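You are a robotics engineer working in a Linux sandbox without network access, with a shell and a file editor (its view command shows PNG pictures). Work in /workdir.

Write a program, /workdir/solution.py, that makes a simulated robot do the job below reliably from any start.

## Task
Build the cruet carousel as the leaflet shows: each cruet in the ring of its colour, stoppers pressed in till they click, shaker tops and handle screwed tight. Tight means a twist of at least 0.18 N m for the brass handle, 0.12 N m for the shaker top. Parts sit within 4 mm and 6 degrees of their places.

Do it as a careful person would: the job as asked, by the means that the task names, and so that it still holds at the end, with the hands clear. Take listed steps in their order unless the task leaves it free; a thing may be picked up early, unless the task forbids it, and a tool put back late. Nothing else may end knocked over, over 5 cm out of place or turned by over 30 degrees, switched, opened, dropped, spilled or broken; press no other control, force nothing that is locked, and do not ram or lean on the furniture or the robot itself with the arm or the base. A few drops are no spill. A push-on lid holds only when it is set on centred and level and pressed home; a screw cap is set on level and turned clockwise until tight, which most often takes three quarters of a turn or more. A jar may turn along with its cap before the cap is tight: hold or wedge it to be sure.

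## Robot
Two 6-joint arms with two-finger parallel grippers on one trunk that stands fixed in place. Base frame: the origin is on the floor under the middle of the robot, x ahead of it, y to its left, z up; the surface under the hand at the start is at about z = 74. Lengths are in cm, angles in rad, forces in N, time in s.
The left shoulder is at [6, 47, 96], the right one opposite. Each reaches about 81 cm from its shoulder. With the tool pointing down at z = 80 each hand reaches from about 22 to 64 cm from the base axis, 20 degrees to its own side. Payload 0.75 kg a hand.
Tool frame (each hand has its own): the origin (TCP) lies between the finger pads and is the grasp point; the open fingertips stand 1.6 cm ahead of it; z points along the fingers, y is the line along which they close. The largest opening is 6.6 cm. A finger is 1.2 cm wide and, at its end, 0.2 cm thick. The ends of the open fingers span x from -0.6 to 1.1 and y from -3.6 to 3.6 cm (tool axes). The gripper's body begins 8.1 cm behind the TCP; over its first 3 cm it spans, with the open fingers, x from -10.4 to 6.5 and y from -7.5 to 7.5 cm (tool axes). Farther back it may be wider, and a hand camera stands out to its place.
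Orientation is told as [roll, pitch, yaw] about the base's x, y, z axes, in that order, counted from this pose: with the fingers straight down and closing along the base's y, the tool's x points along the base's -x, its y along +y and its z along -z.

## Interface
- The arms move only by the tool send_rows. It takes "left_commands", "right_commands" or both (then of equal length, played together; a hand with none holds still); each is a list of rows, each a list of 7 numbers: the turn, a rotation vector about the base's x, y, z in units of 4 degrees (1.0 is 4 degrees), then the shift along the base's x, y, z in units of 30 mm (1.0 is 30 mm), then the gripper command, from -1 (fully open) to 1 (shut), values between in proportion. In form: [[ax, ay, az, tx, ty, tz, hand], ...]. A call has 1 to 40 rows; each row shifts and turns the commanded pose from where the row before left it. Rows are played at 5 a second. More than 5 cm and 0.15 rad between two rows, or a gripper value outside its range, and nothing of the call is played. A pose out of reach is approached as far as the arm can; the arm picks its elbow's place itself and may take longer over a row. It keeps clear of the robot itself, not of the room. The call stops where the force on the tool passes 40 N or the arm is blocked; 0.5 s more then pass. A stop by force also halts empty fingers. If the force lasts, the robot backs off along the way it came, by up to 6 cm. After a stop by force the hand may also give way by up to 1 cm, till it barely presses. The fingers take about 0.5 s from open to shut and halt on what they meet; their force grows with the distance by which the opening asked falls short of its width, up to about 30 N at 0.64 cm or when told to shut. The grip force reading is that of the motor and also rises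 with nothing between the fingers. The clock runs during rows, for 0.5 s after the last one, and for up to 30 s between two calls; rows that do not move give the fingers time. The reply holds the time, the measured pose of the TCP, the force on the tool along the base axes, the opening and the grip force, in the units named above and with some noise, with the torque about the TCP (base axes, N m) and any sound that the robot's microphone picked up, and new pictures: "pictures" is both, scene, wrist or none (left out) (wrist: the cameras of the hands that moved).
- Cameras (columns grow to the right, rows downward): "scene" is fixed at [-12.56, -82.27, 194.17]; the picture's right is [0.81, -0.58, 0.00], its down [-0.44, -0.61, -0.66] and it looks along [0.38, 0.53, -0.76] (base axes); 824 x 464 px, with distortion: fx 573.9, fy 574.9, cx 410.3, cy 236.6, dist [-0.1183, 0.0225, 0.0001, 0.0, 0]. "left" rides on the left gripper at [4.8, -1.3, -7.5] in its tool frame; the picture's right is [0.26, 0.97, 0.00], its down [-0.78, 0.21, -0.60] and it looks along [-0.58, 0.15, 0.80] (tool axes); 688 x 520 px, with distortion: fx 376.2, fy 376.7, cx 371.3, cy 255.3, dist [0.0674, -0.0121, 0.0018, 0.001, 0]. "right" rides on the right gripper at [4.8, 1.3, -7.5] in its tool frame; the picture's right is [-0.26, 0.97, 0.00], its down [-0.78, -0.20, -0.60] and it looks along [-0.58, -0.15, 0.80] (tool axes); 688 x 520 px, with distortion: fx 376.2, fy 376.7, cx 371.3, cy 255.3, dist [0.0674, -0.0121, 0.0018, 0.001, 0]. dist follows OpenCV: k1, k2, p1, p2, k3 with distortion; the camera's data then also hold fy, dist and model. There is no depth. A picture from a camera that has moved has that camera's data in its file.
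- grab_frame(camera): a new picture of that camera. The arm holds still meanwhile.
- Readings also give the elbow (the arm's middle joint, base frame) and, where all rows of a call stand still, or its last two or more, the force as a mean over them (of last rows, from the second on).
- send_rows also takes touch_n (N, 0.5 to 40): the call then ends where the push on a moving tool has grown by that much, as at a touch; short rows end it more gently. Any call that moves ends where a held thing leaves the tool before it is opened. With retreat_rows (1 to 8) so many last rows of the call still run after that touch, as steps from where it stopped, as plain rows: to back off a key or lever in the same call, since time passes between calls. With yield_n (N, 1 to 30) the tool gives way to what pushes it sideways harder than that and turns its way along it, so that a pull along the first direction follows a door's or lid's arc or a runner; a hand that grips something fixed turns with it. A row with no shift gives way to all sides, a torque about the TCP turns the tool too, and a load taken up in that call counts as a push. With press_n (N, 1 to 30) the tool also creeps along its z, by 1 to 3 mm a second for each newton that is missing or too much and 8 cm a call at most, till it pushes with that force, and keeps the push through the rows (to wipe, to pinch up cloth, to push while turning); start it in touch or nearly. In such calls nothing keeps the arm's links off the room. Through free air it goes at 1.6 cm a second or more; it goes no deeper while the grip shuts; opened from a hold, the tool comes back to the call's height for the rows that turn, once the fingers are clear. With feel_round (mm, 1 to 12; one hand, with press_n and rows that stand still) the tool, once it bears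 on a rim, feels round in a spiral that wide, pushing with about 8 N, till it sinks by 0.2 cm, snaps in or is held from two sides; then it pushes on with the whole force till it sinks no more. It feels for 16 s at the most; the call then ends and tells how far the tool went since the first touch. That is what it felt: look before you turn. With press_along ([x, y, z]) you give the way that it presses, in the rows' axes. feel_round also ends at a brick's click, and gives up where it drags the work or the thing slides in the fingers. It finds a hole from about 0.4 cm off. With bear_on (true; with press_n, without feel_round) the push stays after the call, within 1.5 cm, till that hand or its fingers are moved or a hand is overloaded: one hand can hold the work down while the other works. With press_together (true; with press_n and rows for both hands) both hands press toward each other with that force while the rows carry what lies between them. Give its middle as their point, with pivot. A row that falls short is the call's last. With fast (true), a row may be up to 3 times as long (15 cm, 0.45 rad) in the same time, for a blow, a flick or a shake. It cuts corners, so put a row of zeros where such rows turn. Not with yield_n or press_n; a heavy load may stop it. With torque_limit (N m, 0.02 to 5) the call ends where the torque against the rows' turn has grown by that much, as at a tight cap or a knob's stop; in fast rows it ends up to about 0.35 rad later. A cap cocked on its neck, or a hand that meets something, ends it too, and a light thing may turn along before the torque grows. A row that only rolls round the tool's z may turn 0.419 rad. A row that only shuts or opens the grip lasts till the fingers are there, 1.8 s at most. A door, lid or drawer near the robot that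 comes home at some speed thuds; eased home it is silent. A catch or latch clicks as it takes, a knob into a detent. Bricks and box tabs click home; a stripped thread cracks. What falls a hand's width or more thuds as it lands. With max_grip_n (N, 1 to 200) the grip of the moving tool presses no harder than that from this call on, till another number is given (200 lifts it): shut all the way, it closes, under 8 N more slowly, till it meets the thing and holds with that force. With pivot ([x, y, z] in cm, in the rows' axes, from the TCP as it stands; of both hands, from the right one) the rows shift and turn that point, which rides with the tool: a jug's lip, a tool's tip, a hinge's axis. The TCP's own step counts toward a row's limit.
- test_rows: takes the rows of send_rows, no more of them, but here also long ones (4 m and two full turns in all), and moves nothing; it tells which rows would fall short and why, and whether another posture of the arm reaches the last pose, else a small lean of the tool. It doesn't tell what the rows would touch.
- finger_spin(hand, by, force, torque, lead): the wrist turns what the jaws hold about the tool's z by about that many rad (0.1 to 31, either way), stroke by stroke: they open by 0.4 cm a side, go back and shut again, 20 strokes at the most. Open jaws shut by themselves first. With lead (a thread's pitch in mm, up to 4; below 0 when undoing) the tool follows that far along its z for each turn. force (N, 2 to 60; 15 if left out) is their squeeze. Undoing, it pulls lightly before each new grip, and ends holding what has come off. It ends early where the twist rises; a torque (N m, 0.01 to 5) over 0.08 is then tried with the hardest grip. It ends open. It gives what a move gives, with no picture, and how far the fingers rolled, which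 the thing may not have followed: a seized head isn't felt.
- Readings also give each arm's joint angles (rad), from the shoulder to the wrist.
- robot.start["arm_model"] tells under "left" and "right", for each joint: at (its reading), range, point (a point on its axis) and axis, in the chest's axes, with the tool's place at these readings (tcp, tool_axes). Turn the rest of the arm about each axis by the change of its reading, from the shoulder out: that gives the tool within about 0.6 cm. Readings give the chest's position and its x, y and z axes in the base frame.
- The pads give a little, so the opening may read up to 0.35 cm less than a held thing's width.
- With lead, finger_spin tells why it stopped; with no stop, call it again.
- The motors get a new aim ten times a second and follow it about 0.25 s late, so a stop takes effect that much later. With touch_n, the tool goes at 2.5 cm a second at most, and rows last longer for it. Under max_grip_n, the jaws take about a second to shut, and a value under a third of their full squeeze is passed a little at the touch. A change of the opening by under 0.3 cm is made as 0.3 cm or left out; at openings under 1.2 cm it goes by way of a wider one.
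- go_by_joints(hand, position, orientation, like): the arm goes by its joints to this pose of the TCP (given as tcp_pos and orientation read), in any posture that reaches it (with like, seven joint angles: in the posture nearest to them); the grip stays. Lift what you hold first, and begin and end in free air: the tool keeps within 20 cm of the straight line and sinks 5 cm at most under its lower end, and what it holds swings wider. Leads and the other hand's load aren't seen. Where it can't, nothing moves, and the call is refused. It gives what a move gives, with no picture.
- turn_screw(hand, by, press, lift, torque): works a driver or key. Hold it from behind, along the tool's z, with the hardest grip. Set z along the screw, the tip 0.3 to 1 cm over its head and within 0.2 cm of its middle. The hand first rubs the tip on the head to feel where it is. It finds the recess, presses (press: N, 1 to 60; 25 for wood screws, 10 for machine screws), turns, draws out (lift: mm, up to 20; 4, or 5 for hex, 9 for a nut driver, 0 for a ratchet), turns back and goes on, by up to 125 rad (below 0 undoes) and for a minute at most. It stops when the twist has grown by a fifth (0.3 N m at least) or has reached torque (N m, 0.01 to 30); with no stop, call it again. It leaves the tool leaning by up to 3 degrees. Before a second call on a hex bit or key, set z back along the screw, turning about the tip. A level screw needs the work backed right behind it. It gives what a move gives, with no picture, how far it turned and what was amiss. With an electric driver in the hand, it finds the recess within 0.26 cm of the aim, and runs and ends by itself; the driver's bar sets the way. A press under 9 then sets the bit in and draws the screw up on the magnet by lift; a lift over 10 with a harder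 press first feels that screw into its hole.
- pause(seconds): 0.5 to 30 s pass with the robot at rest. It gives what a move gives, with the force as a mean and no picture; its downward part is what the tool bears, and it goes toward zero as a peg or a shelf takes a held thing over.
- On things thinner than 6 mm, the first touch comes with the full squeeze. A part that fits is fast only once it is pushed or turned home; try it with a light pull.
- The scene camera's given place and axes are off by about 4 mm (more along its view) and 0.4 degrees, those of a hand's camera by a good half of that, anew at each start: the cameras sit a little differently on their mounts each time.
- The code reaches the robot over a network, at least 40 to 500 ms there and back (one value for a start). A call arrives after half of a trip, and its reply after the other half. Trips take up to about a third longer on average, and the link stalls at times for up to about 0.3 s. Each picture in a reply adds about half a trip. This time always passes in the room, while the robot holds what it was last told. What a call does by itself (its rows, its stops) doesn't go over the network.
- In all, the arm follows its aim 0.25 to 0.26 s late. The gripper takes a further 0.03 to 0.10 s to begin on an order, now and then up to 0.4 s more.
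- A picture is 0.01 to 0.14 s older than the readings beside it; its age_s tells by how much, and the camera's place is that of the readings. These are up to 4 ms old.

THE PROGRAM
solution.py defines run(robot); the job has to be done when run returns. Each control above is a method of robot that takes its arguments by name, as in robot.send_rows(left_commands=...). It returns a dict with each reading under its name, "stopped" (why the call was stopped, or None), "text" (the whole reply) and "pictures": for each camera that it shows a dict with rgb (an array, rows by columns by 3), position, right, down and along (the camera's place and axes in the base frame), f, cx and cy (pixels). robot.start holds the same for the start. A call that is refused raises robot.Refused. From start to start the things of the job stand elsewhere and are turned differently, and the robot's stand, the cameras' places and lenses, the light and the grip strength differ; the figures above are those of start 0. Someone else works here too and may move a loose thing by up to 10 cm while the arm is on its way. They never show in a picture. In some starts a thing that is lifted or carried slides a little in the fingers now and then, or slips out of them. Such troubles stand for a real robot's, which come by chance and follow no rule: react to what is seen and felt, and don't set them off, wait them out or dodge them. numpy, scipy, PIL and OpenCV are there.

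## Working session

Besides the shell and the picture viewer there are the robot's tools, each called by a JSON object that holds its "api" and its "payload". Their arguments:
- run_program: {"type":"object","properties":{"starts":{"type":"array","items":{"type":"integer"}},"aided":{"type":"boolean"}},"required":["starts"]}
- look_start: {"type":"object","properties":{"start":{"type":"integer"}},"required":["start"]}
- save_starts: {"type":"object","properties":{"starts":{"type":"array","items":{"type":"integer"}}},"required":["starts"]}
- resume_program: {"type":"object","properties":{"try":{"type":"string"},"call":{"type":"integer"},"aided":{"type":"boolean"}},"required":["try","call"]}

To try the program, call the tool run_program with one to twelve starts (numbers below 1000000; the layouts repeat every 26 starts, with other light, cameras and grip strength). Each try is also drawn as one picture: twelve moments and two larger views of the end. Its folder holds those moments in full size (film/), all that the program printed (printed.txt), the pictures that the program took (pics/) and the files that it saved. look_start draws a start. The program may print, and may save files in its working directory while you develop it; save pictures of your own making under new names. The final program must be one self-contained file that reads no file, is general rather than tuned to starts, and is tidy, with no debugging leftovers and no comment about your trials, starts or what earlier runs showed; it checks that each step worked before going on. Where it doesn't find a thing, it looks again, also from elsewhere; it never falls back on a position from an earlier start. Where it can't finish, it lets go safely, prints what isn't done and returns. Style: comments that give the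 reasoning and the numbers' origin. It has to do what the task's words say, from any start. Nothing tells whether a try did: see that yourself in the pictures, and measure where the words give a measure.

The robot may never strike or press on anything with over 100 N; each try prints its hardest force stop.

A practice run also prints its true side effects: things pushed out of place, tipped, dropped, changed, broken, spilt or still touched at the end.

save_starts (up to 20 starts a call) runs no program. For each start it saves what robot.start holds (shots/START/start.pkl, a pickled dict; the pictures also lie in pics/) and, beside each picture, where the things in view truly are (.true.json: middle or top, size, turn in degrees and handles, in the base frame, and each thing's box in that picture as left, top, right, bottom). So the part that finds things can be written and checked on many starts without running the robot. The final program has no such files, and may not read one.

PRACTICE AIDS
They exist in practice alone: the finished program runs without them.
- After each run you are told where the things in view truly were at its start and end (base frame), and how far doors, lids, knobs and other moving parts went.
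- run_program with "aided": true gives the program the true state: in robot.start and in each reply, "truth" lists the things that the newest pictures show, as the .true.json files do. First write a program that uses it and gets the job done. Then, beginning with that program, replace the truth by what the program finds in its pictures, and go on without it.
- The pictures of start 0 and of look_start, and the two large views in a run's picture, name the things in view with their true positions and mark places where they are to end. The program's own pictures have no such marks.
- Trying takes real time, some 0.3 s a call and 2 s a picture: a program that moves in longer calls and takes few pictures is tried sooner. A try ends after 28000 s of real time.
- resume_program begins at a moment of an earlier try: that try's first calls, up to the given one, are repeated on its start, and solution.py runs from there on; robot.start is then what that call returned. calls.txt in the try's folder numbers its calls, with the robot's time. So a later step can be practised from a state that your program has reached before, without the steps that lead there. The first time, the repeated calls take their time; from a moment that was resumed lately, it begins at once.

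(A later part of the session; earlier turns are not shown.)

```bash
cd /workdir; cat src/m_turn.py src/z_run.py; cat dev/wrap.py dev/dev.sh dev/build.sh
```

```text
# For the two threads: the pitch (cm), how hard the part is pressed while it turns (N; the push wedges a
# shaker in its ring, which else would spin along), and the twist that the task asks for (N m).
THREADS = {"handle": (0.14, 2.0, 0.18), "top": (0.35, 10.0, 0.12)}
STEP = 0.1  # rad between the poses of a turning hand


class Stroke:
    """One grip's worth of turning: the hand's pose at its start, and the angle about centre that it can go."""

    def __init__(self, merit=-math.inf, arm=None, thing=None, start=None, centre=None, angle=0.0):
        self.merit, self.arm, self.thing, self.start, self.centre, self.angle = merit, arm, thing, start, centre, angle

    def poses(self):
        return [swung(self.start, self.centre, a) for a in np.linspace(0, self.angle, round(abs(self.angle) / STEP) + 1)]


class Turner(Hands):
    """Work on parts that are mounted: dragging, turning, screwing and pressing."""

    def take_hold(self, arm, thing, poses, opening):
        """Grips a mounted part with the hand at the first of the poses, as far as a new look does not shift it."""
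        before = thing.pose.p
        self.bench.watch(arm, thing.middle(), poses[::6] + poses[-1:])
        arm.ask_opening(opening)
        self.hover(arm, poses[0])
        self.see_carousel(self.bench.views(arm))
        shift = (thing.pose.p - before) * [1, 1, 0]
        self.close_on(arm, thing.kind, poses[0].shifted(shift))
        return shift

    def drag(self, place):
        """Slides the bare foot over the table by its spindle."""
        foot = self.carousel.foot
        plan = self.bench.plan(foot, frames_at(place), 6.0)
        if not plan.sound():
            raise Trouble("the foot is out of reach")
        arm, start, end = plan.arm, plan.take @ plan.grip, plan.put @ plan.grip
        start = start.shifted(self.take_hold(arm, foot, [start, end], open_for("foot")))
        hold, twist = arm.pose().inverse() @ foot.pose, start.twist_to(end)
        shares = np.linspace(0, 1, int(np.linalg.norm(twist[:3]) / 0.7) + 2)
        # It slides at about 17 N, of which the joints' friction gives 7.
        arm.bear([start.moved(twist * share) for share in shares], 10.0 * unit(twist[:3]))
        arm.relax()
        foot.pose.p = (arm.pose() @ hold).p
        self.carousel.arrange()
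        self.let_go(arm)
        self.see_carousel(self.bench.views(arm))

    def spin_stroke(self, angle):
        """The best grip, on the rotor's hub or on a cruet, for spinning the rotor by as much of angle as can be."""
        bench, centre, best = self.bench, self.carousel.foot.pose.p, Stroke()
        angles = np.linspace(0, angle, round(abs(angle) / STEP) + 1)
        for thing in [part for part in self.carousel.seats if part is self.carousel.rotor or part.kind in CRUETS]:
            posts, own = bench.posts(thing), thing.posts()
            for lean, arm in itertools.product((0.0, 0.15, 0.3, 0.45, 0.6), bench.arms):
                grip = grip_pose(thing.kind, lean)
                for start in [frame @ grip for frame in frames_at(thing.pose.p)]:
                    reached = [*itertools.takewhile(lambda a: arm.reach_left(swung(start, centre, a).shifted(UP * 4.0)) > 0.3, angles)]
                    merit = abs(reached[-1]) - 1.5 * lean if reached else -math.inf
                    if merit > best.merit + 0.01 and arm.turns_through([swung(start, centre, a) for a in reached]):
                        clear = hand_gap(start, open_for(thing.kind), posts, own)
                        merit += min(0.0, 3.0 * (clear - 0.7))
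                        if merit > best.merit and clear > 0.4:
                            best = Stroke(merit, arm, thing, start, centre, reached[-1])
        return best

    def bring_round(self, seat, arm):
        """Spins the rotor till a seat faces an arm."""
        for _ in range(5):
            angle = self.carousel.spin_to_face(seat.place(), arm)
            stroke = self.spin_stroke(angle) if abs(angle) > 0.35 else Stroke()
            if abs(stroke.angle) < 0.25:
                return
            poses = stroke.poses()
            stroke.start = stroke.start.shifted(self.take_hold(stroke.arm, stroke.thing, poses, open_for(stroke.thing.kind)))
            stroke.centre = self.carousel.foot.pose.p
            stroke.arm.follow(stroke.poses())
            self.carousel.arrange(stroke.angle)
            self.let_go(stroke.arm)
            self.see_carousel(self.bench.views(stroke.arm))

    def screw_stroke(self, thing):
        """The longest clockwise stroke with the least lean."""
        bench, best = self.bench, Stroke()
        posts, own, opening = bench.posts(thing), thing.posts(), GRIPS[thing.kind][0] + RELEASE
        for lean, arm in itertools.product((0.0, 0.1, 0.2, 0.3, 0.45, 0.6), bench.arms):
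            grip = grip_pose(thing.kind, lean, 0.05)  # on the wrist's own axis, which then does nearly all the turning
            poses = [Pose(thing.pose.p, turn(UP * (arm.bearing(thing.pose.p) - STEP * k))) @ grip for k in range(-28, 29)]
            free = [arm.reach_left(pose.shifted(UP * 2.0)) > 0.3 and arm.joints_for(pose) is not None
                    and hand_gap(pose, opening, posts, own) > 0.4 for pose in poses]
            for ok, run in itertools.groupby(zip(free, poses), lambda pair: pair[0]):
                run = [pose for _, pose in run]
                merit = min(STEP * len(run), 3.0) + 0.002 * len(run) - 3.0 * lean + 0.02 * min(arm.reach_left(run[0]), 5.0)
                if ok and len(run) > 5 and merit > best.merit:
                    best = Stroke(merit, arm, thing, run[0], thing.pose.p, -STEP * (len(run) - 1))
        return best

    def screw(self, thing):
        """Turns a part down its thread, stroke by stroke, till it is tight."""
        seat, stroke = self.carousel.seats[thing], self.screw_stroke(thing)
        arm, opening = stroke.arm, GRIPS[thing.kind][0] + RELEASE
        if arm is None:
            raise Trouble("there is no room to turn the %s" % thing.kind)
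        wrench, origin = Wrench(arm, *THREADS[thing.kind]), stroke.centre
        self.bench.watch(arm, thing.middle(), stroke.poses()[::6])
        arm.ask_opening(opening)
        self.hover(arm, stroke.start)
        # Twice the turns that the thread has are ample.
        for count in range(int(4 * math.pi * FITS[thing.kind][2] / wrench.pitch / -stroke.angle) + 5):
            views = self.bench.views(arm)
            self.see_carousel(views)
            if not (self.measure(views, thing, seat) and seat.holds(thing)):
                raise Trouble("the %s has come off its thread" % thing.kind)
            seat.proud = max(0.0, thing.pose.p[2] - seat.place()[2])
            if wrench.tight:
                break
            poses = [pose.shifted(thing.pose.p - origin) for pose in stroke.poses()]
            if count:
                arm.follow(poses[::-1])
            self.close_on(arm, thing.kind, poses[0])
            wrench.turn(poses)
            arm.relax()
            arm.set_opening(opening)
        self.bench.rise(arm)
        if not wrench.tight or seat.proud > 0.2:
            raise Trouble("the %s does not screw down" % thing.kind)
        seat.proud = 0.0

    def press(self, thing):
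        """Presses a stopper in with the tips of the shut fingers, harder and harder till it clicks."""
        bench, best = self.bench, (-math.inf, None, None)
        for lean, arm in itertools.product((0.0, 0.15, 0.3, 0.45, 0.6), bench.arms):
            R = attitude(0.0, lean)
            grip = Pose(UP * thing.height - R @ [PAD_X + min(3.0 * lean, 0.6), 0.0, TIP_Z], R)  # a leaning tip bears on its corner
            merit, frame = best_stance(arm, frames_at(thing.pose.p), grip, 0.0, bench.posts(thing), None, 3.0)
            if merit - lean > best[0]:
                best = (merit - lean, arm, Pose(np.zeros(3), frame.R) @ grip)
        _, arm, tips = best
        if arm is None:
            raise Trouble("the stopper is out of reach")
        bench.watch(arm, thing.middle(), [tips.shifted(thing.pose.p)])
        self.hover(arm, tips.shifted(thing.pose.p))
        views, seat = bench.views(arm), self.carousel.seats[thing]
        self.see_carousel(views)
        if not (self.measure(views, thing, seat) and seat.holds(thing)):
            raise Trouble("the stopper is not in its bottle")
        arm.shut(30)
        goal = tips.shifted(thing.pose.p)
        arm.line_up(goal.shifted(UP * 0.4), 0.15)
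        for force in (10.0, 15.0, 20.0, 25.0):
            if bench.link.snaps > self.snaps or arm.bear([goal], -UP * force):
                break
        arm.relax()
        bench.rise(arm)
        if bench.link.snaps == self.snaps:
            raise Trouble("the stopper does not click")
        seat.proud = 0.0


class Wrench:
    """Turns a gripped part clockwise and feels when it is tight.

    A thread runs free, is stiff for its last 30 degrees or so, and then stops dead.
    """

    def __init__(self, arm, pitch, push, twist):
        self.arm, self.pitch, self.push, self.twist = arm, pitch, push, twist
        self.friction = [0.06]  # what the wrist reads while the thread runs free
        self.stiff = 0.0  # the angle turned at the full twist
        self.tight = False

    def felt(self):
        """The twist about the upright, from the last joint alone: the others' friction is far larger."""
        axis = self.arm.read_pose().R[:, 2]
        return float(np.dot(self.arm.reading("ft_torque"), axis) / axis[2])

    def turn(self, poses):
        arm, done, careful = self.arm, 0, 0
        top = arm.pose().p[2]
        poses = [Pose([*pose.p[:2], top - self.pitch * STEP * k / (2 * math.pi)], pose.R) for k, pose in enumerate(poses)]
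        while done < len(poses) - 1 and not self.tight:
            if careful or self.stiff:
                done, careful = done + 1, max(careful - 1, 0)
                arm.bear([poses[done]], -UP * self.push)
                twist = self.felt() - np.median(self.friction)
                self.stiff += STEP * (twist > self.twist + 0.02)
                self.tight = self.stiff > 0.8 or (self.stiff > 0.15 and twist > self.twist + 0.14)
            elif arm.bear(poses[done:], -UP * self.push, torque_limit=0.13):
                R = arm.pose().R
                done, careful = int(np.argmin([np.linalg.norm(pose.R - R) for pose in poses])), 5
            else:
                done = len(poses)
                self.friction.append(self.felt())


class Job(Turner):
    """The leaflet's steps, each checked, and tried again after putting right what went wrong."""

    def __init__(self, robot):
        bench = Bench(Link(robot))
        super().__init__(bench, Scout(bench), None)
        self.snaps = 0

    def loose(self, kind):
        return [thing for thing in self.bench.things if thing.kind == kind and thing not in self.carousel.seats]

    def place_foot(self):
        """Draws the foot to where both arms can work on it, clear of the trays and of what lies about."""
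        bench = self.bench
        foot, = [thing for thing in bench.things if thing.kind == "foot"]
        self.carousel = Carousel(bench, foot)
        # The table ends 3.6 cm before the trays, and the arms' plate needs some distance.
        front = max(32.0, min(tray.border(1.0)[0][:, 0].min() for tray in bench.trays) + 5.5)
        places = np.array([(x, y, TABLE) for x in np.arange(front, 64.0, 0.5) for y in np.arange(-20.0, 20.0, 0.5)])
        ways = foot.pose.p + np.linspace(0.3, 1.0, 4)[:, None, None] * (places - foot.pose.p)
        room = np.min([tray.outside(ways).min(axis=0) - foot.radius - 0.3 for tray in bench.trays]
                      + [thing.away(ways).min(axis=0) - thing.radius - foot.radius - 1.0 for thing in bench.things if thing is not foot], axis=0)

        def cost(points):
            left, right = (arm.distance(points) for arm in bench.arms)
            # The right arm has most to do; and whichever is nearer should reach the handle without a lean.
            return np.maximum(left, right + 1.0) + 0.3 * np.maximum(np.minimum(left, right), 54.0)

        costs = cost(places) + 0.1 * foot.away(places) + 5.0 * np.maximum(1.5 - room, 0.0)
        if costs.min() < cost(foot.pose.p) - 2.0:
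            self.drag(places[costs.argmin()])

    def best_plan(self, thing, seat):
        return self.bench.plan(thing, frames_at(seat.place(max(seat.lowest, 0.0))), seat.catches[0] + 2.5)

    def fit_one(self, *kinds):
        """Mounts whichever part of these kinds is easiest just now."""
        carousel, options = self.carousel, []
        for kind in kinds:
            for thing, seat in itertools.product(self.loose(kind), carousel.open_seats(kind)):
                if seat.holds(thing):  # it has fallen into place
                    return carousel.add(thing, seat)
            for thing in sorted(self.loose(kind), key=lambda t: (not t.upright(), t.away(carousel.foot.pose.p)))[:1]:
                for _ in range(2):
                    if not thing.upright():
                        self.stand_up(thing)
                options += [(self.best_plan(thing, seat), thing, seat) for seat in carousel.open_seats(kind)]
        plan, thing, seat = max(options, key=lambda option: option[0].merit)
        if carousel.foot.away(seat.place()) > 1.0:
            # Spin the rotor first where that makes the work a good deal easier.
            arm = plan.arm or min(self.bench.arms, key=lambda a: a.distance(thing.middle()))
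            angle = carousel.spin_to_face(seat.place(), arm)
            carousel.arrange(angle)
            gain = self.best_plan(thing, seat).merit - max(plan.merit, -10.0)
            carousel.arrange(-angle)
            if gain > 0.35:
                self.bring_round(seat, arm)
                plan = self.best_plan(thing, seat)
        if not plan.sound():
            raise Trouble("there is no clear grip for the %s" % thing.kind)
        self.mount(thing, seat, plan)

    def fasten(self):
        """Screws down or presses in the part that was mounted last."""
        thing, seat = list(self.carousel.seats.items())[-1]
        if thing.kind == "stopper":
            self.press(thing)
            self.snaps = self.bench.link.snaps
            return
        if thing.kind == "top" and self.screw_stroke(thing).merit < 2.0:
            self.bring_round(seat, min(self.bench.arms, key=lambda a: a.distance(self.carousel.foot.pose.p)))
        self.screw(thing)

    def read_rings(self):
        views = self.scout.views_around(self.carousel.foot.pose.p, [(0, 0), (0, 0)], 26.0)
        self.see_carousel(views)
        self.carousel.read_rings(views)

    def inspect(self):
        """A last look at each part, from two sides."""
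        views = self.scout.views_around(self.carousel.foot.pose.p, [(0, 0), (0, 0), (0, 0)], 30.0)
        self.see_carousel(views)
        astray = [thing.kind for thing, seat in self.carousel.seats.items()
                  if not (self.measure(views, thing, seat) and seat.holds(thing))]
        if astray:
            raise Trouble("not seen in place: " + ", ".join(astray))

    def steps(self):
        fit_one, fasten = self.fit_one, self.fasten
        return ([("find the parts", self.scout.take_stock), ("place the foot", self.place_foot), ("cage", fit_one, "cage")]
                + [("ball", fit_one, "ball")] * 6
                + [(kind, fit_one, kind) for kind in ("platter", "collar", "handle")]
                + [("screw the handle tight", fasten), ("read the rings' colours", self.read_rings)]
                + [("cruet", fit_one, *CRUETS)] * 5 + [("chilli lid", fit_one, "lid")]
                + [("stopper", fit_one, "stopper"), ("press the stopper in", fasten)] * 2
                + [("shaker top", fit_one, "top"), ("screw the top tight", fasten)] * 2
                + [("final check", self.inspect)])

    def free_hands(self):
        """After trouble: sets down what a hand holds, or notes what it has lost, and lifts both clear."""
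        for arm in self.bench.arms:
            if arm.held and arm.has_lost():
                arm.held.pose = arm.held_pose()
                self.scout.miss(arm.held)
                arm.held = None
            if arm.held:
                self.put_back(arm)
            else:
                self.let_go(arm)

    def attempt(self, action, *arguments):
        """Does one step, with up to four more tries after trouble."""
        for tries_left in range(4, -1, -1):
            try:
                if tries_left < 4:
                    self.free_hands()
                self.scout.find_missing()
                return action(*arguments)
            except Trouble as trouble:
                if not tries_left:
                    raise
                print("Trying again, since %s." % trouble)

    def clear_hands(self):
        for action in (self.free_hands, *[lambda arm=arm: self.bench.park(arm) for arm in self.bench.arms]):
            try:
                action()
            except Trouble as trouble:
                print("While clearing the hands: %s." % trouble)


def run(robot):
    job = Job(robot)
    steps = job.steps()
    try:
        while steps:
            job.attempt(*steps[0][1:])
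            del steps[0]
        print("The carousel is built.")
    except Trouble as trouble:
        print("Stopped, since %s. Not done: %s." % (trouble, "; ".join(step[0] for step in steps)))
    finally:
        job.clear_hands()


# ---------------------------------------------------------------- development wrapper
import pickle as _pk, time as _tm, os as _os, glob as _gl, sys as _sy, traceback as _tb, resource as _rs
np.set_printoptions(precision=2, suppress=True, linewidth=220)
class _D: n = 0; link = None; depth = 0; pending = None; f = None; job = None; last = ''
def _log(*a):
    if _D.f is None: _D.f = open('log.txt', 'w')
    print('%4d %6.1f %s' % (_D.n, _D.link.reply['t'] if _D.link else 0, ' ' * _D.depth) + ' '.join(str(x) for x in a), file=_D.f, flush=True)
def _sh(x):
    if isinstance(x, Arm): return x.side[0].upper()
    if isinstance(x, Thing): return '%s%s' % (x.kind, x.pose.p) + ('' if x.pose.tilt() < .03 else '/%.0fdeg' % math.degrees(x.pose.tilt()))
    if isinstance(x, Pose): return '%s/%.2f' % (x.p, math.acos(np.clip(-x.R[2, 2], -1, 1)))
    if isinstance(x, Seat): return 'seat%s' % x.place()
    if isinstance(x, Plan): return 'plan(%.2f %s %s)' % (x.merit, x.arm and x.arm.side[0], x.grip and '%.2f' % math.acos(np.clip(-x.grip.R[2, 2], -1, 1)))
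    if isinstance(x, Stroke): return 'stroke(%.2f %s %s %.2f %s)' % (x.merit, x.arm and x.arm.side[0], x.thing and x.thing.kind, x.angle, x.start and _sh(x.start))
    if isinstance(x, (float, np.floating)): return '%.2f' % x
    if isinstance(x, np.ndarray): return str(x) if x.ndim == 1 else '.'
    if isinstance(x, (list, tuple)): return '[%s]' % ' '.join(map(_sh, x)) if len(x) < 4 else '[%d]' % len(x)
    if isinstance(x, (View, Chart)): return 'v'
    return str(x)
def _trace(cls, names, after=None):
    for name in names.split():
        if not hasattr(cls, name): continue
        def make(fn, name):
            def wrapped(self, *a, **k):
                _log('>' + name, *map(_sh, ((self,) if isinstance(self, Arm) else ()) + a)); _D.depth += 1; c = _tm.process_time()
                try: r = fn(self, *a, **k)
                finally: _D.depth -= 1
                c = _tm.process_time() - c
                if r is not None or c > 5: _log('<' + name, _sh(r), 'cpu %.0f' % c if c > 2 else '')
                return r
            return wrapped
        setattr(cls, name, make(getattr(cls, name), name))
def _after(cls, names, fn):
    for name in names.split():
        def make(old, name):
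            def wrapped(self, *a, **k):
                r = old(self, *a, **k); s = fn(self, r, *a, **k)
                if s: _log('.' + name, s)
                return r
            return wrapped
        if hasattr(cls, name): setattr(cls, name, make(getattr(cls, name), name))
def _miss(arm, goal):
    pt = arm.hold.p if arm.held else np.zeros(3)
    return '%s miss %s F %s' % (_sh(arm), np.round(10 * (arm.pose().apply(pt) - goal.apply(pt)), 1), np.array(arm.reading('wrist_force')))
_after(Arm, 'approach push', lambda s, r, g, *a, **k: _miss(s, g) + ' z %.2f' % g.p[2])
_after(Arm, 'bear', lambda s, r, p, f, **k: _miss(s, p[-1]) + ' n %d f %.0f w %.2f tw %.3f' % (len(p), np.linalg.norm(f), s.opening, np.dot(s.reading('ft_torque'), s.read_pose().R[:, 2]) / s.read_pose().R[2, 2]))
_after(Arm, 'shut', lambda s, r, *a: 'w %.2f grip %.1f' % (s.opening, s.reading('finger_force')))
_after(Hands, 'look', lambda s, r, arm, *a: 'hold %s tilt %.1f w %.2f' % (arm.hold.p, math.degrees(arm.held_pose().tilt()), arm.opening))
_after(Hands, 'measure', lambda s, r, v, t, seat: '%s %s off %s tilt %.1f' % (t.kind, r, np.round(10 * (t.pose.p - seat.place()), 1), math.degrees(t.pose.tilt())))
_after(Scout, 'take_stock', lambda s, r: ' '.join(_sh(t) for t in s.bench.things) + ' missing %s' % s.missing)
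_after(Bench, 'watch', lambda s, r, *a: s.observer and _sh(s.observer) + _sh(s.observer.pose()) or 'none')
_after(Carousel, 'read_rings', lambda s, r, *a: str(s.rings))
_trace(Scout, 'take_stock spot miss')
_trace(Bench, 'park')
_trace(Hands, 'pick let_go insert mount put_down put_back stand_up')
_trace(Turner, 'take_hold drag spin_stroke bring_round screw_stroke screw press')
_trace(Job, 'place_foot fit_one free_hands inspect')
_look0, _fit0, _call0 = Arm.look, fit, Link.call
def _look(self):
    v = _look0(self); v.n, v.side = _D.n, self.side
    with open('views.pkl', 'ab') as f:
        _pk.dump(dict(n=v.n, side=v.side, q=v.q, tool=(v.read_tool.p, v.read_tool.R), opening=v.opening, read=(v.read.p, v.read.R), focal=v.focal, centre=v.centre, dist=v.dist), f)
    return v
Arm.look = _look
def fit(loose, views, others=(), *a, **k):
    before = [g[0].pose.p.copy() for g, _ in loose]
    r = _fit0(loose, views, others, *a, **k)
    if len(views) <= 4:
        _log('  fit', ' '.join('%s %.2f' % (t.kind[:4], x) for t, x in r.items()), *[np.round(10 * (g[0].pose.p - b), 1) for (g, _), b in zip(loose, before)])
        _D.pending = dict(views=[(v.n, v.side, [(p.p, p.R) for p, _ in v.other_hands]) for v in views], arms={x.side: (x.chain.errors.copy(), x.chain.white) for x in _D.job.bench.arms},
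                          things=[(t.kind, t.pose.p.copy(), t.pose.R.copy(), t in r) for t in dict.fromkeys([*r, *others])])
    return r
def _call(self, name, **k):
    _D.link = self
    if _D.pending:
        with open('fits.pkl', 'ab') as f: _pk.dump(_D.pending, f)
        _D.pending = None
    _D.n += 1
    r = _call0(self, name, **k)
    odd = [l for l in r['text'].splitlines() if l.startswith('heard')] + ([r['stopped']] if r['stopped'] else [])
    if odd: _log('!!', *odd)
    with open('calls.pkl', 'ab') as f: _pk.dump((_D.n, name, k, {a: b for a, b in r.items() if a != 'pictures'}), f)
    return r
Link.call = _call
def print(*a, _p=print, **k):
    if 'file' not in k: _log('PRINT', *a); a = ('[%d]' % _D.n,) + a
    _p(*a, **k)
class _P(_pk.Pickler):
    def persistent_id(self, o):
        if isinstance(o, type) and globals().get(o.__name__) is o: return ('class', o.__name__)
        if o is _D.link.robot: return ('robot', 0)
        for k, v in KINDS.items():
            if o is v: return ('kind', k)
class _U(_pk.Unpickler):
    def persistent_load(self, i):
        return globals()[i[1]] if i[0] == 'class' else _D.robot if i[0] == 'robot' else KINDS[i[1]]
def run(robot):
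    _D.robot = robot
    first = 0
    if robot.start['t'] > 0:
        key = np.r_[robot.start['left_tcp_pos'], robot.start['right_tcp_pos'], robot.start['t'] / 10]
        def far(f): return np.linalg.norm(np.array(_os.path.basename(f)[:-4].split('_')[3:], float) - key)
        f = min(sorted(_gl.glob('/workdir/runs/*/st/s_*.pkl'), reverse=True), key=far)
        first, _D.n, job = _U(open(f, 'rb')).load(); job.bench.link.reply.update(robot.start)
        print('resumed', f[14:34], 'gap %.2f' % far(f))
    else:
        job = Job(robot)
    _D.job, _D.link = job, job.bench.link
    _os.makedirs('st', exist_ok=True)
    steps = job.steps()
    stop = int(open('/workdir/dev/stop').read()) if _os.path.exists('/workdir/dev/stop') else 99
    k = first
    try:
        for k in range(first, min(len(steps), stop)):
            R = _D.link.reply; R.pop('pictures', None)
            key = np.r_[R['left_tcp_pos'], R['right_tcp_pos'], R['t'] / 10]
            with open('st/s_%d_%d_%s.pkl' % (k, _D.n, '_'.join('%.2f' % x for x in key)), 'wb') as f: _P(f).dump((k, _D.n, job))
            _log('== STEP', k, steps[k][0], 'cpu %.0f' % _tm.process_time(), 'MB', _rs.getrusage(0).ru_maxrss // 1024)
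            job.attempt(*steps[k][1:])
        print('done to step', k)
    except Trouble as trouble:
        print('Stopped at', k, steps[k][0], ':', trouble)
    except Exception:
        _log(_tb.format_exc()); print('CRASH at', k, _tb.format_exc()[-500:])
    finally:
        job.clear_hands()
        _log('== END cpu %.0f' % _tm.process_time(), 'MB', _rs.getrusage(0).ru_maxrss // 1024)
#!/bin/bash
# dev.sh [stopstep]: builds solution.py with the development wrapper
cd /workdir; cat src/[a-z]_*.py > dev/lib.py; cat dev/lib.py dev/wrap.py > solution.py; echo ${1:-99} > dev/stop; python -m py_compile solution.py && python -m pyflakes dev/lib.py 2>/dev/null
#!/bin/bash
cd /workdir; cat src/[a-y]_*.py > dev/lib.py; cat dev/lib.py ${1:-src/z_run.py} > solution.py
```

View /workdir/start0/pics/000_scene.png

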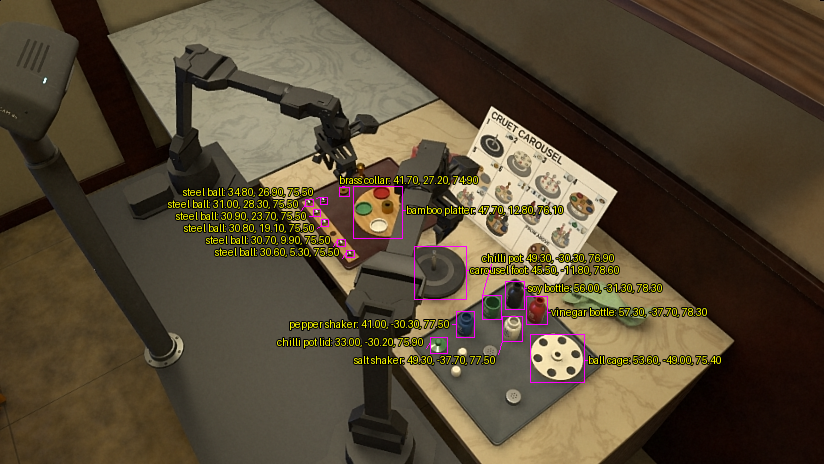

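```bash
cd /workdir; ls runs | tail -20; for s in 0 1 3 9 19 24; do echo == $s; grep -E "STEP|PRINT|END" runs/025_start$s/log.txt | cut -c1-110 | awk '{printf "%s | ", $0} END {print ""}' | sed 's/  */ /g; s/== STEP //g; s/MB [0-9]*//g' | cut -c1-1800; done; cat dev/ed.py; cat dev/w2.py; cat dev/u5.py
```

```text
012_start1
013_start1
014_start1
015_start1
016_start1
017_start1
018_start1
019_start1
020_start1
020_start24
021_start1
022_start1
023_start1
024_start1
025_start0
025_start1
025_start19
025_start24
025_start3
025_start9
== 0
 0 0.0 0 find the parts cpu 0  | 52 92.4 1 place the foot cpu 34  | 66 135.8 2 cage cpu 35  | 88 172.1 3 ball cpu 35  | 109 208.6 4 ball cpu 38  | 129 239.0 5 ball cpu 40  | 149 271.4 6 ball cpu 41  | 183 337.2 7 ball cpu 44  | 203 369.6 8 ball cpu 45  | 237 435.5 9 platter cpu 46  | 260 474.7 10 collar cpu 48  | 280 508.9 11 handle cpu 49  | 299 536.7 12 screw the handle tight cpu 49  | 398 803.1 13 read the rings' colours cpu 53  | 403 811.7 14 cruet cpu 53  | 413 831.0 PRINT Trying again, since the pepper slipped out of the hand. | 446 876.2 15 cruet cpu 56  | 468 908.9 16 cruet cpu 58  | 489 941.4 17 cruet cpu 59  | 510 976.6 18 cruet cpu 60  | 531 1012.8 19 chilli lid cpu 62  | 551 1044.4 PRINT Trying again, since the lid is not in its seat. | 600 1140.3 PRINT Trying again, since a lid can't be found. | 648 1258.4 PRINT Trying again, since a lid can't be found. | 696 1377.7 PRINT Trying again, since a lid can't be found. | 744 1492.7 PRINT Stopped at 19 chilli lid : a lid can't be found | 751 1525.6 == END cpu 188  | 
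== 1
 0 0.0 0 find the parts cpu 0  | 52 99.8 1 place the foot cpu 42  | 66 149.2 2 cage cpu 42  | 89 190.5 3 ball cpu 43  | 110 230.7 4 ball cpu 45  | 130 265.8 5 ball cpu 47  | 150 303.1 6 ball cpu 48  | 170 342.6 PRINT Trying again, since the ball is not in its seat. | 187 378.2 7 ball cpu 51  | 207 413.9 8 ball cpu 52  | 228 450.5 9 platter cpu 53  | 249 485.4 10 collar cpu 54  | 270 520.9 11 handle cpu 55  | 296 563.1 12 screw the handle tight cpu 56  | 419 888.6 13 read the rings' colours cpu 60  | 424 899.8 14 cruet cpu 60  | 445 935.3 15 cruet cpu 62  | 465 968.8 16 cruet cpu 64  | 487 1007.6 17 cruet cpu 65  | 509 1043.9 18 cruet cpu 67  | 524 1080.5 PRINT Trying again, since the vinegar is not where it was. | 558 1131.8 19 chilli lid cpu 72  | 579 1166.4 20 stopper cpu 73  | 601 1203.4 21 press the stopper in cpu 75  | 614 1229.4 22 stopper cpu 76  | 634 1260.9 23 press the stopper in cpu 78  | 643 1274.0 24 shaker top cpu 79  | 666 1321.6 25 screw the top tight cpu 81  | 685 1369.8 PRINT Trying again, since the top has come off its thread. | 744 1523.3 PRINT Trying again, since the top has come off its thread. | 844 1796.7 PRINT Trying again, since the top has come off its thread. | 1196 2524.3 PRINT Trying again, since the top does not screw down. | 1358 2961.9 PRINT Stopped at 25 screw the top tight : the top does not screw down | 1367 2984.5 == END cpu 105  | 
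== 3
 0 0.0 0 find the parts cpu 0  | 52 88.2 1 place the foot cpu 61  | 66 141.3 2 cage cpu 61  | 87 175.2 3 ball cpu 62  | 108 207.8 4 ball cpu 63  | 128 236.1 5 ball cpu 64  | 148 266.2 6 ball cpu 66  | 168 295.8 7 ball cpu 67  | 188 328.1 8 ball cpu 68  | 208 360.9 9 platter cpu 69  | 229 393.1 10 collar cpu 70  | 248 421.7 11 handle cpu 71  | 267 447.7 12 screw the handle tight cpu 71  | 386 755.6 13 read the rings' colours cpu 76  | 391 768.1 14 cruet cpu 76  | 412 800.4 15 cruet cpu 77  | 432 832.4 16 cruet cpu 79  | 449 870.2 PRINT Trying again, since the chilli is not where it was. | 484 918.8 17 cruet cpu 82  | 505 950.9 18 cruet cpu 84  | 539 1017.4 19 chilli lid cpu 87  | 574 1079.0 20 stopper cpu 90  | 596 1113.0 PRINT Trying again, since the stopper is not in its seat. | 644 1210.0 PRINT Trying again, since a stopper can't be found. | 691 1329.6 PRINT Trying again, since a stopper can't be found. | 738 1449.1 PRINT Trying again, since a stopper can't be found. | 785 1567.7 PRINT Stopped at 20 stopper : a stopper can't be found | 792 1607.3 == END cpu 320  | 
== 9
 0 0.0 0 find the parts cpu 0  | 52 100.4 1 place the foot cpu 33  | 66 145.5 2 cage cpu 33  | 72 159.5 PRINT Trying again, since the fingers missed the cage. | 80 169.3 PRINT Trying again, since the cage is not where it was. | 116 227.4 3 ball cpu 35  | 137 266.9 4 ball cpu 36  | 157 300.7 5 ball cpu 37  | 177 335.2 6 ball cpu 39  | 211 399.6 7 ball cpu 41  | 231 436.2 8 ball cpu 42  | 245 466.2 PRINT Trying again, since the carousel is not where it was. | 296 551.8 PRINT Trying again, since the ball does not go in. | 320 590.4 PRINT Trying again, since the carousel is not where it was. | 348 634.1 PRINT Trying again, since the carousel is not where it was. | 406 721.2 9 platter cpu 51  | 427 760.7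 PRINT Trying again, since the platter is not in its seat. | 476 863.4 PRINT Trying again, since a platter can't be found. | 524 959.2 PRINT Trying again, since a platter can't be found. | 572 1055.8 PRINT Trying again, since a platter can't be found. | 620 1152.3 PRINT Stopped at 9 platter : a platter can't be found | 627 1165.6 == END cpu 63  | 
== 19
 0 0.0 0 find the parts cpu 0  | 52 99.0 1 place the foot cpu 26  | 66 136.5 2 cage cpu 27  | 87 176.0 3 ball cpu 28  | 108 214.0 4 ball cpu 29  | 128 245.7 5 ball cpu 30  | 148 280.7 6 ball cpu 32  | 168 318.7 7 ball cpu 33  | 203 385.3 8 ball cpu 34  | 223 417.7 9 platter cpu 35  | 245 456.5 10 collar cpu 37  | 266 494.0 11 handle cpu 37  | 285 523.0 12 screw the handle tight cpu 38  | 298 556.3 PRINT Trying again, since the handle has come off its thread. | 324 614.5 PRINT Trying again, since the handle has come off its thread. | 358 692.9 PRINT Trying again, since the handle has come off its thread. | 382 736.2 PRINT Trying again, since the handle has come off its thread. | 408 792.2 PRINT Stopped at 12 screw the handle tight : the handle has come off its thread | 416 810.2 == END cpu 45  | 
== 24
 0 0.0 0 find the parts cpu 0  | 52 83.7 1 place the foot cpu 35  | 66 121.0 2 cage cpu 36  | 88 155.9 3 ball cpu 37  | 109 189.5 4 ball cpu 38  | 129 216.1 5 ball cpu 39  | 149 244.7 6 ball cpu 41  | 169 274.8 7 ball cpu 42  | 189 306.9 8 ball cpu 43  | 224 373.3 9 platter cpu 45  | 245 403.6 10 collar cpu 46  | 265 434.4 11 handle cpu 47  | 285 460.0 12 screw the handle tight cpu 47  | 393 731.7 13 read the rings' colours cpu 51  | 398 743.9 14 cruet cpu 51  | 419 774.6 15 cruet cpu 53  | 439 802.3 16 cruet cpu 54  | 459 828.9 17 cruet cpu 56  | 484 882.8 PRINT Trying again, since the chilli slipped out of the hand. | 518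 931.5 18 cruet cpu 66  | 531 961.0 PRINT Trying again, since the chilli does not lie in the hand as it should. | 537 969.8 PRINT Trying again, since the chilli does not lie in the hand as it should. | 543 974.2 PRINT Trying again, since the chilli does not lie in the hand as it should. | 549 978.7 PRINT Trying again, since the chilli does not lie in the hand as it should. | 555 983.2 PRINT Stopped at 18 cruet : the chilli does not lie in the hand as it should | 561 987.8 PRINT While clearing the hands: the chilli does not lie in the hand as it should. | 563 994.5 == END cpu 68  | 
def sub(f,a,b,cnt=1):
    f='/workdir/src/'+f if '/' not in f else f
    s=open(f).read(); assert s.count(a)>=1,(f,a); assert cnt!=1 or s.count(a)==1,(f,a,s.count(a)); open(f,'w').write(s.replace(a,b))
def cut(f,a,b,new):
    f='/workdir/src/'+f if '/' not in f else f
    s=open(f).read(); assert s.count(a)==1,(f,a,s.count(a)); i=s.index(a); j=s.index(b,i) if b else len(s); open(f,'w').write(s[:i]+new+s[j:])
# replays Carousel.see on the recorded looks of each step, and tests presence of every kind at every seat
from v import *
import bisect
def steps_of(R): return sorted((int(os.path.basename(f).split('_')[2]),int(os.path.basename(f).split('_')[1])) for f in glob.glob(R.dir+'/st/s_*.pkl'))
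if __name__=='__main__':
  for name in sys.argv[1:]:
    R=Run(name.replace('.','_start')); S=steps_of(R); out=[]; t0=time.process_time(); cnt=0
    for F in R.fits:
        n=max(v[0] for v in F['views']); k=S[bisect.bisect_left([a for a,b in S],n)-1][1]
        if len(F['views'])!=2 or k<3: continue
        V,T,L=R.snap(n); J=R.job(k); C=J.carousel
        held=[t for t in L[:1] if t.kind!='foot']; J.bench.things=[t for t in T if t.away(C.foot.pose.p)>10]+C.parts()+[t for t in held if not any(p.kind==t.kind and p.away(t.pose.p)<1 for p in C.parts())]
        rot=[t for t in T if t.kind==C.rotor.kind][0]; sp=wrap(math.atan2(rot.pose.R[1,0],rot.pose.R[0,0])-math.atan2(C.foot.pose.R[1,0],C.foot.pose.R[0,0]))
        C.arrange(sp+np.random.default_rng(n).normal()*.1); P=[v.pose.p for v in V]; p0=C.foot.pose.p
        sh=C.see(V); cnt+=1
        d=wrap(math.atan2(C.foot.pose.R[1,0],C.foot.pose.R[0,0])-math.atan2(rot.pose.R[1,0],rot.pose.R[0,0]))
        out.append('%d:%.0f'%(n,100*sh)+(' d%.0f'%math.degrees(d) if abs(d)>.02 else '')+(' o%.0f'%(10*np.linalg.norm(V[1].pose.p-P[1])) if np.linalg.norm(V[1].pose.p-P[1])>.3 else ''))
    print(name,'%.1fs each'%((time.process_time()-t0)/cnt),', '.join(out),flush=True)
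from u1 import *
for s in SS:
    B=load(s); J=Job.__new__(Job); Turner.__init__(J,B,Scout(B),None)
    out=[]
    def drag(place):
        foot=J.carousel.foot; p=B.plan(foot,upright_frames(place),6.0)
        out.append('drag %s->%s %.2f %s'%(foot.pose.p[:2],place[:2],p.merit,p.arm and p.arm.side[0])); foot.pose.p=place.copy()
    J.drag=drag; t0=time.process_time()
    J.place_foot(); C=J.carousel
    if not out: out.append('foot %s'%C.foot.pose.p[:2])
    def mount(thing,seat,plan):
        out.append('%s %.1f%s%.2f'%(thing.kind[:3],plan.merit,plan.arm.side[0],math.acos(np.clip(-plan.grip.R[2,2],-1,1)))); C.add(thing,seat)
    def br(seat,arm):
        for _ in range(5):
            a=C.spin_to_face(seat.place(),arm); st=J.spin_stroke(a) if abs(a)>.35 else Stroke()
            if abs(st.angle)<.25: return
            out.append('(spin %.1f/%.1f %s %s)'%(st.angle,a,st.arm.side[0],st.thing.kind[:3])); C.arrange(st.angle)
    def su(thing):
        spots=J.free_spots(thing); p=B.plan(thing,[f for sp in spots for f in upright_frames(sp)],3.0)
        out.append('(stand %s %.1f)'%(thing.kind,p.merit)); thing.pose=Pose(spots[0])
    J.mount=mount; J.bring_round=br; J.stand_up=su
    def screw(t): st=J.screw_stroke(t); out.append('[screw %.1f %.1f %s]'%(st.merit,st.angle,st.arm and st.arm.side[0]))
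    J.screw=screw; J.press=lambda t:None
    def rr(): C.rings=list(CRUETS)
    J.read_rings=rr; J.inspect=lambda:None
    for st in J.steps()[2:]:
        try: st[1](*st[2:])
        except (Trouble,ValueError,IndexError) as e: out.append('!!%s: %s'%(st[0],e))
    print(s,'%.0fs'%(time.process_time()-t0),' '.join(out),flush=True)
```

```bash
cd /workdir; cat dev/w3.py; cat dev/v.py; cat dev/u1.py; cat dev/tr.py; tail -30 runs/025_start1/printed.txt; ls runs/025_start1
```

```text
# presence shares of parts at seats, present vs absent
from v import *
from w2 import steps_of
import bisect,collections,lib
def looks(R):
    S=steps_of(R); seen=set()
    for F in R.fits:
        n=max(v[0] for v in F['views']); k=S[bisect.bisect_left([a for a,b in S],n)-1][1]
        if len(F['views'])!=2 or k<3 or n in seen: continue
        seen.add(n)
        V,T,L=R.snap(n); J=R.job(k); C=J.carousel
        held=[t for t in L[:1] if t.kind!='foot']; held=[t for t in held if not any(p.kind==t.kind and p.away(t.pose.p)<1 for p in C.parts())]
        J.bench.things=[t for t in T if t.away(C.foot.pose.p)>10]+C.parts()+held
        rot=[t for t in T if t.kind==C.rotor.kind][0]; sp=wrap(math.atan2(rot.pose.R[1,0],rot.pose.R[0,0])-math.atan2(C.foot.pose.R[1,0],C.foot.pose.R[0,0]))
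        C.arrange(sp)
        yield n,k,J,C,V,held
if __name__=='__main__':
  D=collections.defaultdict(list)
  for name in sys.argv[1:]:
    R=Run(name.replace('.','_start'))
    for n,k,J,C,V,held in looks(R):
        if k in(9,) or (k>=24 and n>800): continue
        if C.see(V)<.25: continue
        for t,seat in list(C.seats.items()):
            if t is C.rotor: continue
            if t.kind in('collar','handle',*CRUETS) and n%3: continue
            ok=J.measure(V,t,seat); sh=fit([([t],(1e-3,)*6)],V,J.bench.things,(2,))[t]
            D[t.kind,1].append((sh,name,n,np.round(10*(t.pose.p-seat.place(seat.proud)),1),round(math.degrees(t.pose.tilt()),1))); C.arrange()
        for kind in (('ball',) if C.rotor.kind=='cage' else ('lid','stopper','top',*(CRUETS if C.rings and n%3==0 else ()))):
            for seat in C.open_seats(kind):
                if any(np.linalg.norm((h.pose.p-seat.place())[:2])<2 for h in held): continue
                if any(p.kind==kind and p.away(seat.place())<1.5 for p in C.seats): continue
                t=Thing(kind,Pose(seat.place())); J.measure(V,t,seat); sh=fit([([t],(1e-3,)*6)],V,J.bench.things,(2,))[t]
                D[kind,0].append((sh,name,n,np.round(10*(t.pose.p-seat.place(seat.proud)),1),round(math.degrees(t.pose.tilt()),1)))
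  pickle.dump(dict(D),open('w3.pkl','wb'))
  for key in sorted(D):
    a=sorted(D[key],key=lambda x:x[0]); s=np.array([x[0] for x in a])
    print(key,len(a),np.percentile(s,[0,5,25,50,75,95,100]),' '.join('%s:%d'%x[1:3] for x in (a[:3] if key[1] else a[-3:])))
from tools import *
def allp(f):
    out=[]
    with open(f,'rb') as h:
        while True:
            try: out.append(pickle.load(h))
            except EOFError: return out
class Run:
    def __init__(self,name):
        self.dir=glob.glob(f'/workdir/runs/{name}')[0]; self.s=int(self.dir.split('start')[1])
        self.meta={d['n']:d for d in allp(self.dir+'/views.pkl')}; self.fits=allp(self.dir+'/fits.pkl') if os.path.exists(self.dir+'/fits.pkl') else []
        self.st=start_of(self.s%26); self.C={h:Chain(self.st,h) for h in('left','right')}
        if self.fits: self.use(self.fits[0])
    def calls(self): return {c[0]:c for c in allp(self.dir+'/calls.pkl')}
    def use(self,F):
        for h,c in self.C.items(): c.errors,c.white=F['arms'][h]
    def view(self,n):
        d=self.meta[n]; R=d['read'][1]; f=sorted(glob.glob(self.dir+'/pics/*.png'),key=lambda x:int(os.path.basename(x).split('_')[0]))[-len(self.meta):][list(self.meta).index(n)]
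        assert d['side'] in f; rgb=cv2.imread(f)[:,:,::-1]
        pic=dict(rgb=rgb,position=d['read'][0],right=R[:,0],down=R[:,1],along=R[:,2],f=d['focal'][0],fy=d['focal'][1],cx=d['centre'][0],cy=d['centre'][1],dist=d['dist'])
        v=View(pic,self.C[d['side']],d['q'],Pose(*d['tool']),d['opening']); v.h=d['side']; v.n=n; return v
    def snap(self,n):
        F=[f for f in self.fits if max(v[0] for v in f['views'])<=n][-1]; self.use(F)
        V=[self.view(v[0]) for v in F['views']]
        for v,m in zip(V,F['views']): v.other_hands=[(Pose(*p),hand_hulls(V[0].opening)) for p in m[2]]
        T=[Thing(k,Pose(p,R)) for k,p,R,_ in F['things']]
        return V,T,[t for t,x in zip(T,F['things']) if x[3]]
    def job(self,step):
        import lib
        f=glob.glob(f'{self.dir}/st/s_{step}_*.pkl')[0]
        class U(pickle.Unpickler):
            def persistent_load(s,i): return getattr(lib,i[1]) if i[0]=='class' else None if i[0]=='robot' else KINDS[i[1]]
        return U(open(f,'rb')).load()[2]
if __name__=='__main__':
    ims=[]; half=float(sys.argv[1])
    for a in sys.argv[2:]:
        name,ns=a.split(':'); R=Run(name.replace('.','_start'))
        for n in map(int,ns.split(',')):
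            V,T,L=R.snap(n)
            for v in V[:2]:
                for things in ((),T):
                    im=zoom(v,L[0].middle(),half,320,things) if half else (overlay(v,T) if things else None)
                    if im is not None: cv2.putText(im,f'{name}:{v.n}{v.h[0]}',(3,12),0,.45,(0,255,255),1); ims.append(im)
    cv2.imwrite('/workdir/v/a.png',mont(ims,4 if half else 2))
from tools import *
import lib
class Fake:
    class Refused(Exception): pass
    def __init__(self,s): self.start=start_of(s%26)
def bench_of(s):
    B=Bench(Link(Fake(s))); return B
def stock(s):
    B=bench_of(s); C={a.side:a.chain for a in B.arms}; V=kept_views(f'009_start{s}',s,C)[1]
    f=f'/workdir/runs/009_start{s}/tracks.pkl'; lib.feature_tracks=lambda v: pickle.load(open(f,'rb'))
    S=Scout(B); S.survey=lambda:V; S.views_around=lambda *a:[]; S.take_stock(); return B,S,V
def save(B,s):
    pickle.dump(dict(arms={a.side:(a.chain.errors,a.chain.white) for a in B.arms},things=[(t.kind,t.pose.p,t.pose.R) for t in B.things],fix=B.fixtures,
      trays=[(t.pose.p,t.pose.R) for t in B.trays]),open(f'/workdir/runs/009_start{s}/stock.pkl','wb'))
def load(s):
    B=bench_of(s); D=pickle.load(open(f'/workdir/runs/009_start{s}/stock.pkl','rb'))
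    for a in B.arms: a.chain.errors,a.chain.white=D['arms'][a.side]
    B.things=[Thing(k,Pose(p,R)) for k,p,R in D['things']]; B.fixtures=D['fix']; B.trays=[Plate(Pose(*t),(16.7,15.5),1.5) for t in D['trays']]
    return B
if __name__=='__main__':
  for s in map(int,sys.argv[1:]):
    t0=time.process_time(); B,S,V=stock(s); T=truth_of(s); dt=time.process_time()-t0; save(B,s)
    out=[]
    for t in B.things:
        sh=fit([([t],(1e-3,)*6)],V,B.things,(2,))[t]; g=colour_gap(t.colours(V,B.things),t.kind) if t.kind in COLOURS else 0
        e=min(np.hypot(*(np.array(q)-t.middle()[:2])) for q in T[t.kind]) if t.kind in T else 0
        out.append('%s%s %.0f/%.0f%s'%(t.kind[:3],'' if t.upright() else '(L)',100*sh,100*g,' e%.1f'%e if e>1.1 else ''))
    print(s,'%.0fs'%dt,len(B.things),len(B.fixtures),' '.join(out),flush=True)
from v import *
R=Run(sys.argv[1].replace('.','_start')); C=R.calls(); a,b=int(sys.argv[2]),int(sys.argv[3]); last=None
for n in range(a,b+1):
    if n in C and C[n][1]=='grab_frame' and C[n][3].get('truth'):
        T=C[n][3]['truth']; T=T['things'] if isinstance(T,dict) else T
        o=' '.join('%s%s/%s'%(t['name'].split()[-1][:4] if 'shaker' not in t['name'].split()[-1] else t['name'][:4],t['centre'],[v for k,v in t.items() if 'turn' in k or 'yaw' in k][0]) for t in T if any(k in t['name'] for k in sys.argv[4:]) and t['centre'][2]>float(os.environ.get('Z',0)))
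        if o and o!=last: print(n,o)
        last=o or last
[170] Trying again, since the ball is not in its seat.
[524] Trying again, since the vinegar is not where it was.
[685] Trying again, since the top has come off its thread.
[744] Trying again, since the top has come off its thread.
[844] Trying again, since the top has come off its thread.
[1196] Trying again, since the top does not screw down.
[1358] Stopped at 25 screw the top tight : the top does not screw down
calls.pkl
calls.txt
film
film.png
fits.pkl
log.txt
pics
printed.txt
solution.py
st
views.pkl
```

```bash
cd /workdir; grep -n -A75 "STEP 12" runs/025_start0/log.txt | tail -5; awk '/STEP 12/,/STEP 13/' runs/025_start24/log.txt | grep -E "bear|!!|measure|shut" | cut -c1-130 | tail -42
```

```text
363- 387  783.9  .bear R miss [-0.3 -0.4 -0.2] F [-0.7  0.3 13.7] n 1 f 2 w 2.49 tw 0.033
364- 388  785.6  .bear R miss [-0.2 -0.4 -0.1] F [ 0.9  0.8 11.7] n 1 f 2 w 2.49 tw 0.003
365- 389  787.3  .bear R miss [-0.3 -0.5 -0.1] F [-2.  -4.7  6.4] n 1 f 2 w 2.49 tw 0.046
366- 390  789.0  .bear R miss [-0.3 -0.4 -0.1] F [-3.2 -5.1  6.6] n 1 f 2 w 2.49 tw 0.076
367- 391  795.0  !! stopped in row 25 (right hand): the torque grew by the amount asked; the commanded pose is now the measured one
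 323  553.1  .bear L miss [-0.2 -0.8  0.1] F [-2.5  4.   2.7] n 1 f 2 w 2.51 tw 0.045
 324  554.6  .bear L miss [-0.2 -0.7  0.1] F [-1.4  2.4  7.7] n 1 f 2 w 2.51 tw 0.031
 325  556.2  .bear L miss [-0.4 -0.7  0.1] F [-4.5  7.5  6.3] n 1 f 2 w 2.51 tw 0.059
 327  568.0  .bear L miss [ 1.  -0.7 -0.5] F [ 4.4 -7.2  8.1] n 48 f 2 w 2.51 tw 0.017
 331  570.1  .measure handle True off [ 0.3 -0.3  3.8] tilt 0.4
 335  585.2  .shut w 2.49 grip 32.9
 336  587.1  !! stopped in row 5 (left hand): the torque grew by the amount asked; the commanded pose is now the measured one
 336  587.1  .bear L miss [ 0.5 -0.9  1.3] F [-0.8  0.7  0.3] n 57 f 2 w 2.49 tw -0.008
 337  588.6  .bear L miss [ 0.2 -0.9 -0. ] F [  6.4 -11.5   5.5] n 1 f 2 w 2.49 tw 0.037
 338  590.2  .bear L miss [ 0.  -0.9  0.1] F [ 4.1 -6.7  8.9] n 1 f 2 w 2.49 tw 0.047
 339  591.8  .bear L miss [-0.  -1.   0.1] F [-1.5  1.   5.7] n 1 f 2 w 2.49 tw 0.026
 340  593.4  .bear L miss [-0.1 -0.9  0.2] F [-1.3  2.   3.6] n 1 f 2 w 2.49 tw 0.017
 341  594.9  .bear L miss [-0.3 -0.8  0.1] F [ 2.7 -5.   6.5] n 1 f 2 w 2.49 tw 0.021
 343  609.5  .bear L miss [ 0.8 -0.7 -0.3] F [ 4.5 -8.1  5.5] n 51 f 2 w 2.49 tw 0.058
 347  611.6  .measure handle True off [ 0.3 -0.2  3.2] tilt 0.3
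 351  626.6  .shut w 2.49 grip 32.8
 353  646.0  .bear L miss [ 0.5 -0.1  0.2] F [  7.9 -11.    6. ] n 57 f 2 w 2.49 tw 0.062
 357  648.1  .measure handle True off [ 0.5 -0.3  1.7] tilt 0.4
 361  663.0  .shut w 2.49 grip 32.8
 362  664.2  !! stopped in row 3 (left hand): the torque grew by the amount asked; the commanded pose is now the measured one
 362  664.2  .bear L miss [ 0.5 -0.3  1.4] F [-1.2  1.1 -0.5] n 57 f 2 w 2.49 tw -0.011
 363  665.8  .bear L miss [ 0.2 -0.4  0.1] F [ 1.  -1.   5.5] n 1 f 2 w 2.49 tw 0.066
 364  667.3  .bear L miss [ 0.2 -0.3  0. ] F [ 5.7 -8.3 11.4] n 1 f 2 w 2.49 tw 0.018
 365  668.9  .bear L miss [ 0.1 -0.4  0.1] F [-5.   9.   1.9] n 1 f 2 w 2.49 tw 0.016
 366  670.5  .bear L miss [ 0.1 -0.4  0.1] F [ 0.2 -0.5  8.3] n 1 f 2 w 2.49 tw 0.058
 367  672.0  .bear L miss [-0.1 -0.3  0.1] F [ 1.6 -2.5  6.1] n 1 f 2 w 2.49 tw 0.076
 369  684.4  .bear L miss [ 0.3 -0.3 -0.7] F [ 6.8 -9.9  7.7] n 52 f 2 w 2.49 tw 0.058
 373  686.4  .measure handle True off [ 0.3 -0.1  0.9] tilt 0.2
 377  701.3  .shut w 2.49 grip 33.4
 378  703.6  !! stopped in row 7 (left hand): the torque grew by the amount asked; the commanded pose is now the measured one
 378  703.6  .bear L miss [ 0.3 -0.9  1.3] F [ 3.1 -6.8  3.7] n 57 f 2 w 2.49 tw -0.031
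 379  705.2  .bear L miss [-0.3 -0.9  0.2] F [  6.3 -11.3   6.6] n 1 f 2 w 2.49 tw 0.042
 380  706.8  .bear L miss [-0.3 -0.8  0.2] F [-0.8  0.8  4.3] n 1 f 2 w 2.49 tw 0.017
 381  708.3  .bear L miss [-0.2 -1.   0.3] F [-4.2  7.3  1.7] n 1 f 2 w 2.49 tw 0.069
 382  709.9  .bear L miss [-0.4 -0.9  0.2] F [-4.3  5.3  6.5] n 1 f 2 w 2.49 tw 0.058
 383  711.5  .bear L miss [-0.4 -0.9  0.2] F [-4.6  8.6  4.9] n 1 f 2 w 2.49 tw 0.062
 385  723.1  !! stopped in row 7 (left hand): the torque grew by the amount asked; the commanded pose is now the measured one
 385  723.1  .bear L miss [ 0.6 -0.6 -0.2] F [-2.   2.3  0. ] n 50 f 2 w 2.49 tw -0.113
 386  724.7  .bear L miss [ 1.2  0.1 -1. ] F [  6.8 -12.6   3.5] n 1 f 2 w 2.49 tw 0.142
 387  726.2  .bear L miss [ 1.1  0.1 -0.9] F [ 3.4 -6.  -0.2] n 1 f 2 w 2.49 tw 0.345
 388  727.8  .bear L miss [ 0.8  0.  -0.9] F [-2.5  3.7 -0.1] n 1 f 2 w 2.49 tw 0.427
 392  729.9  .measure handle True off [ 0.2 -0.1 -0.2] tilt 0.2
```

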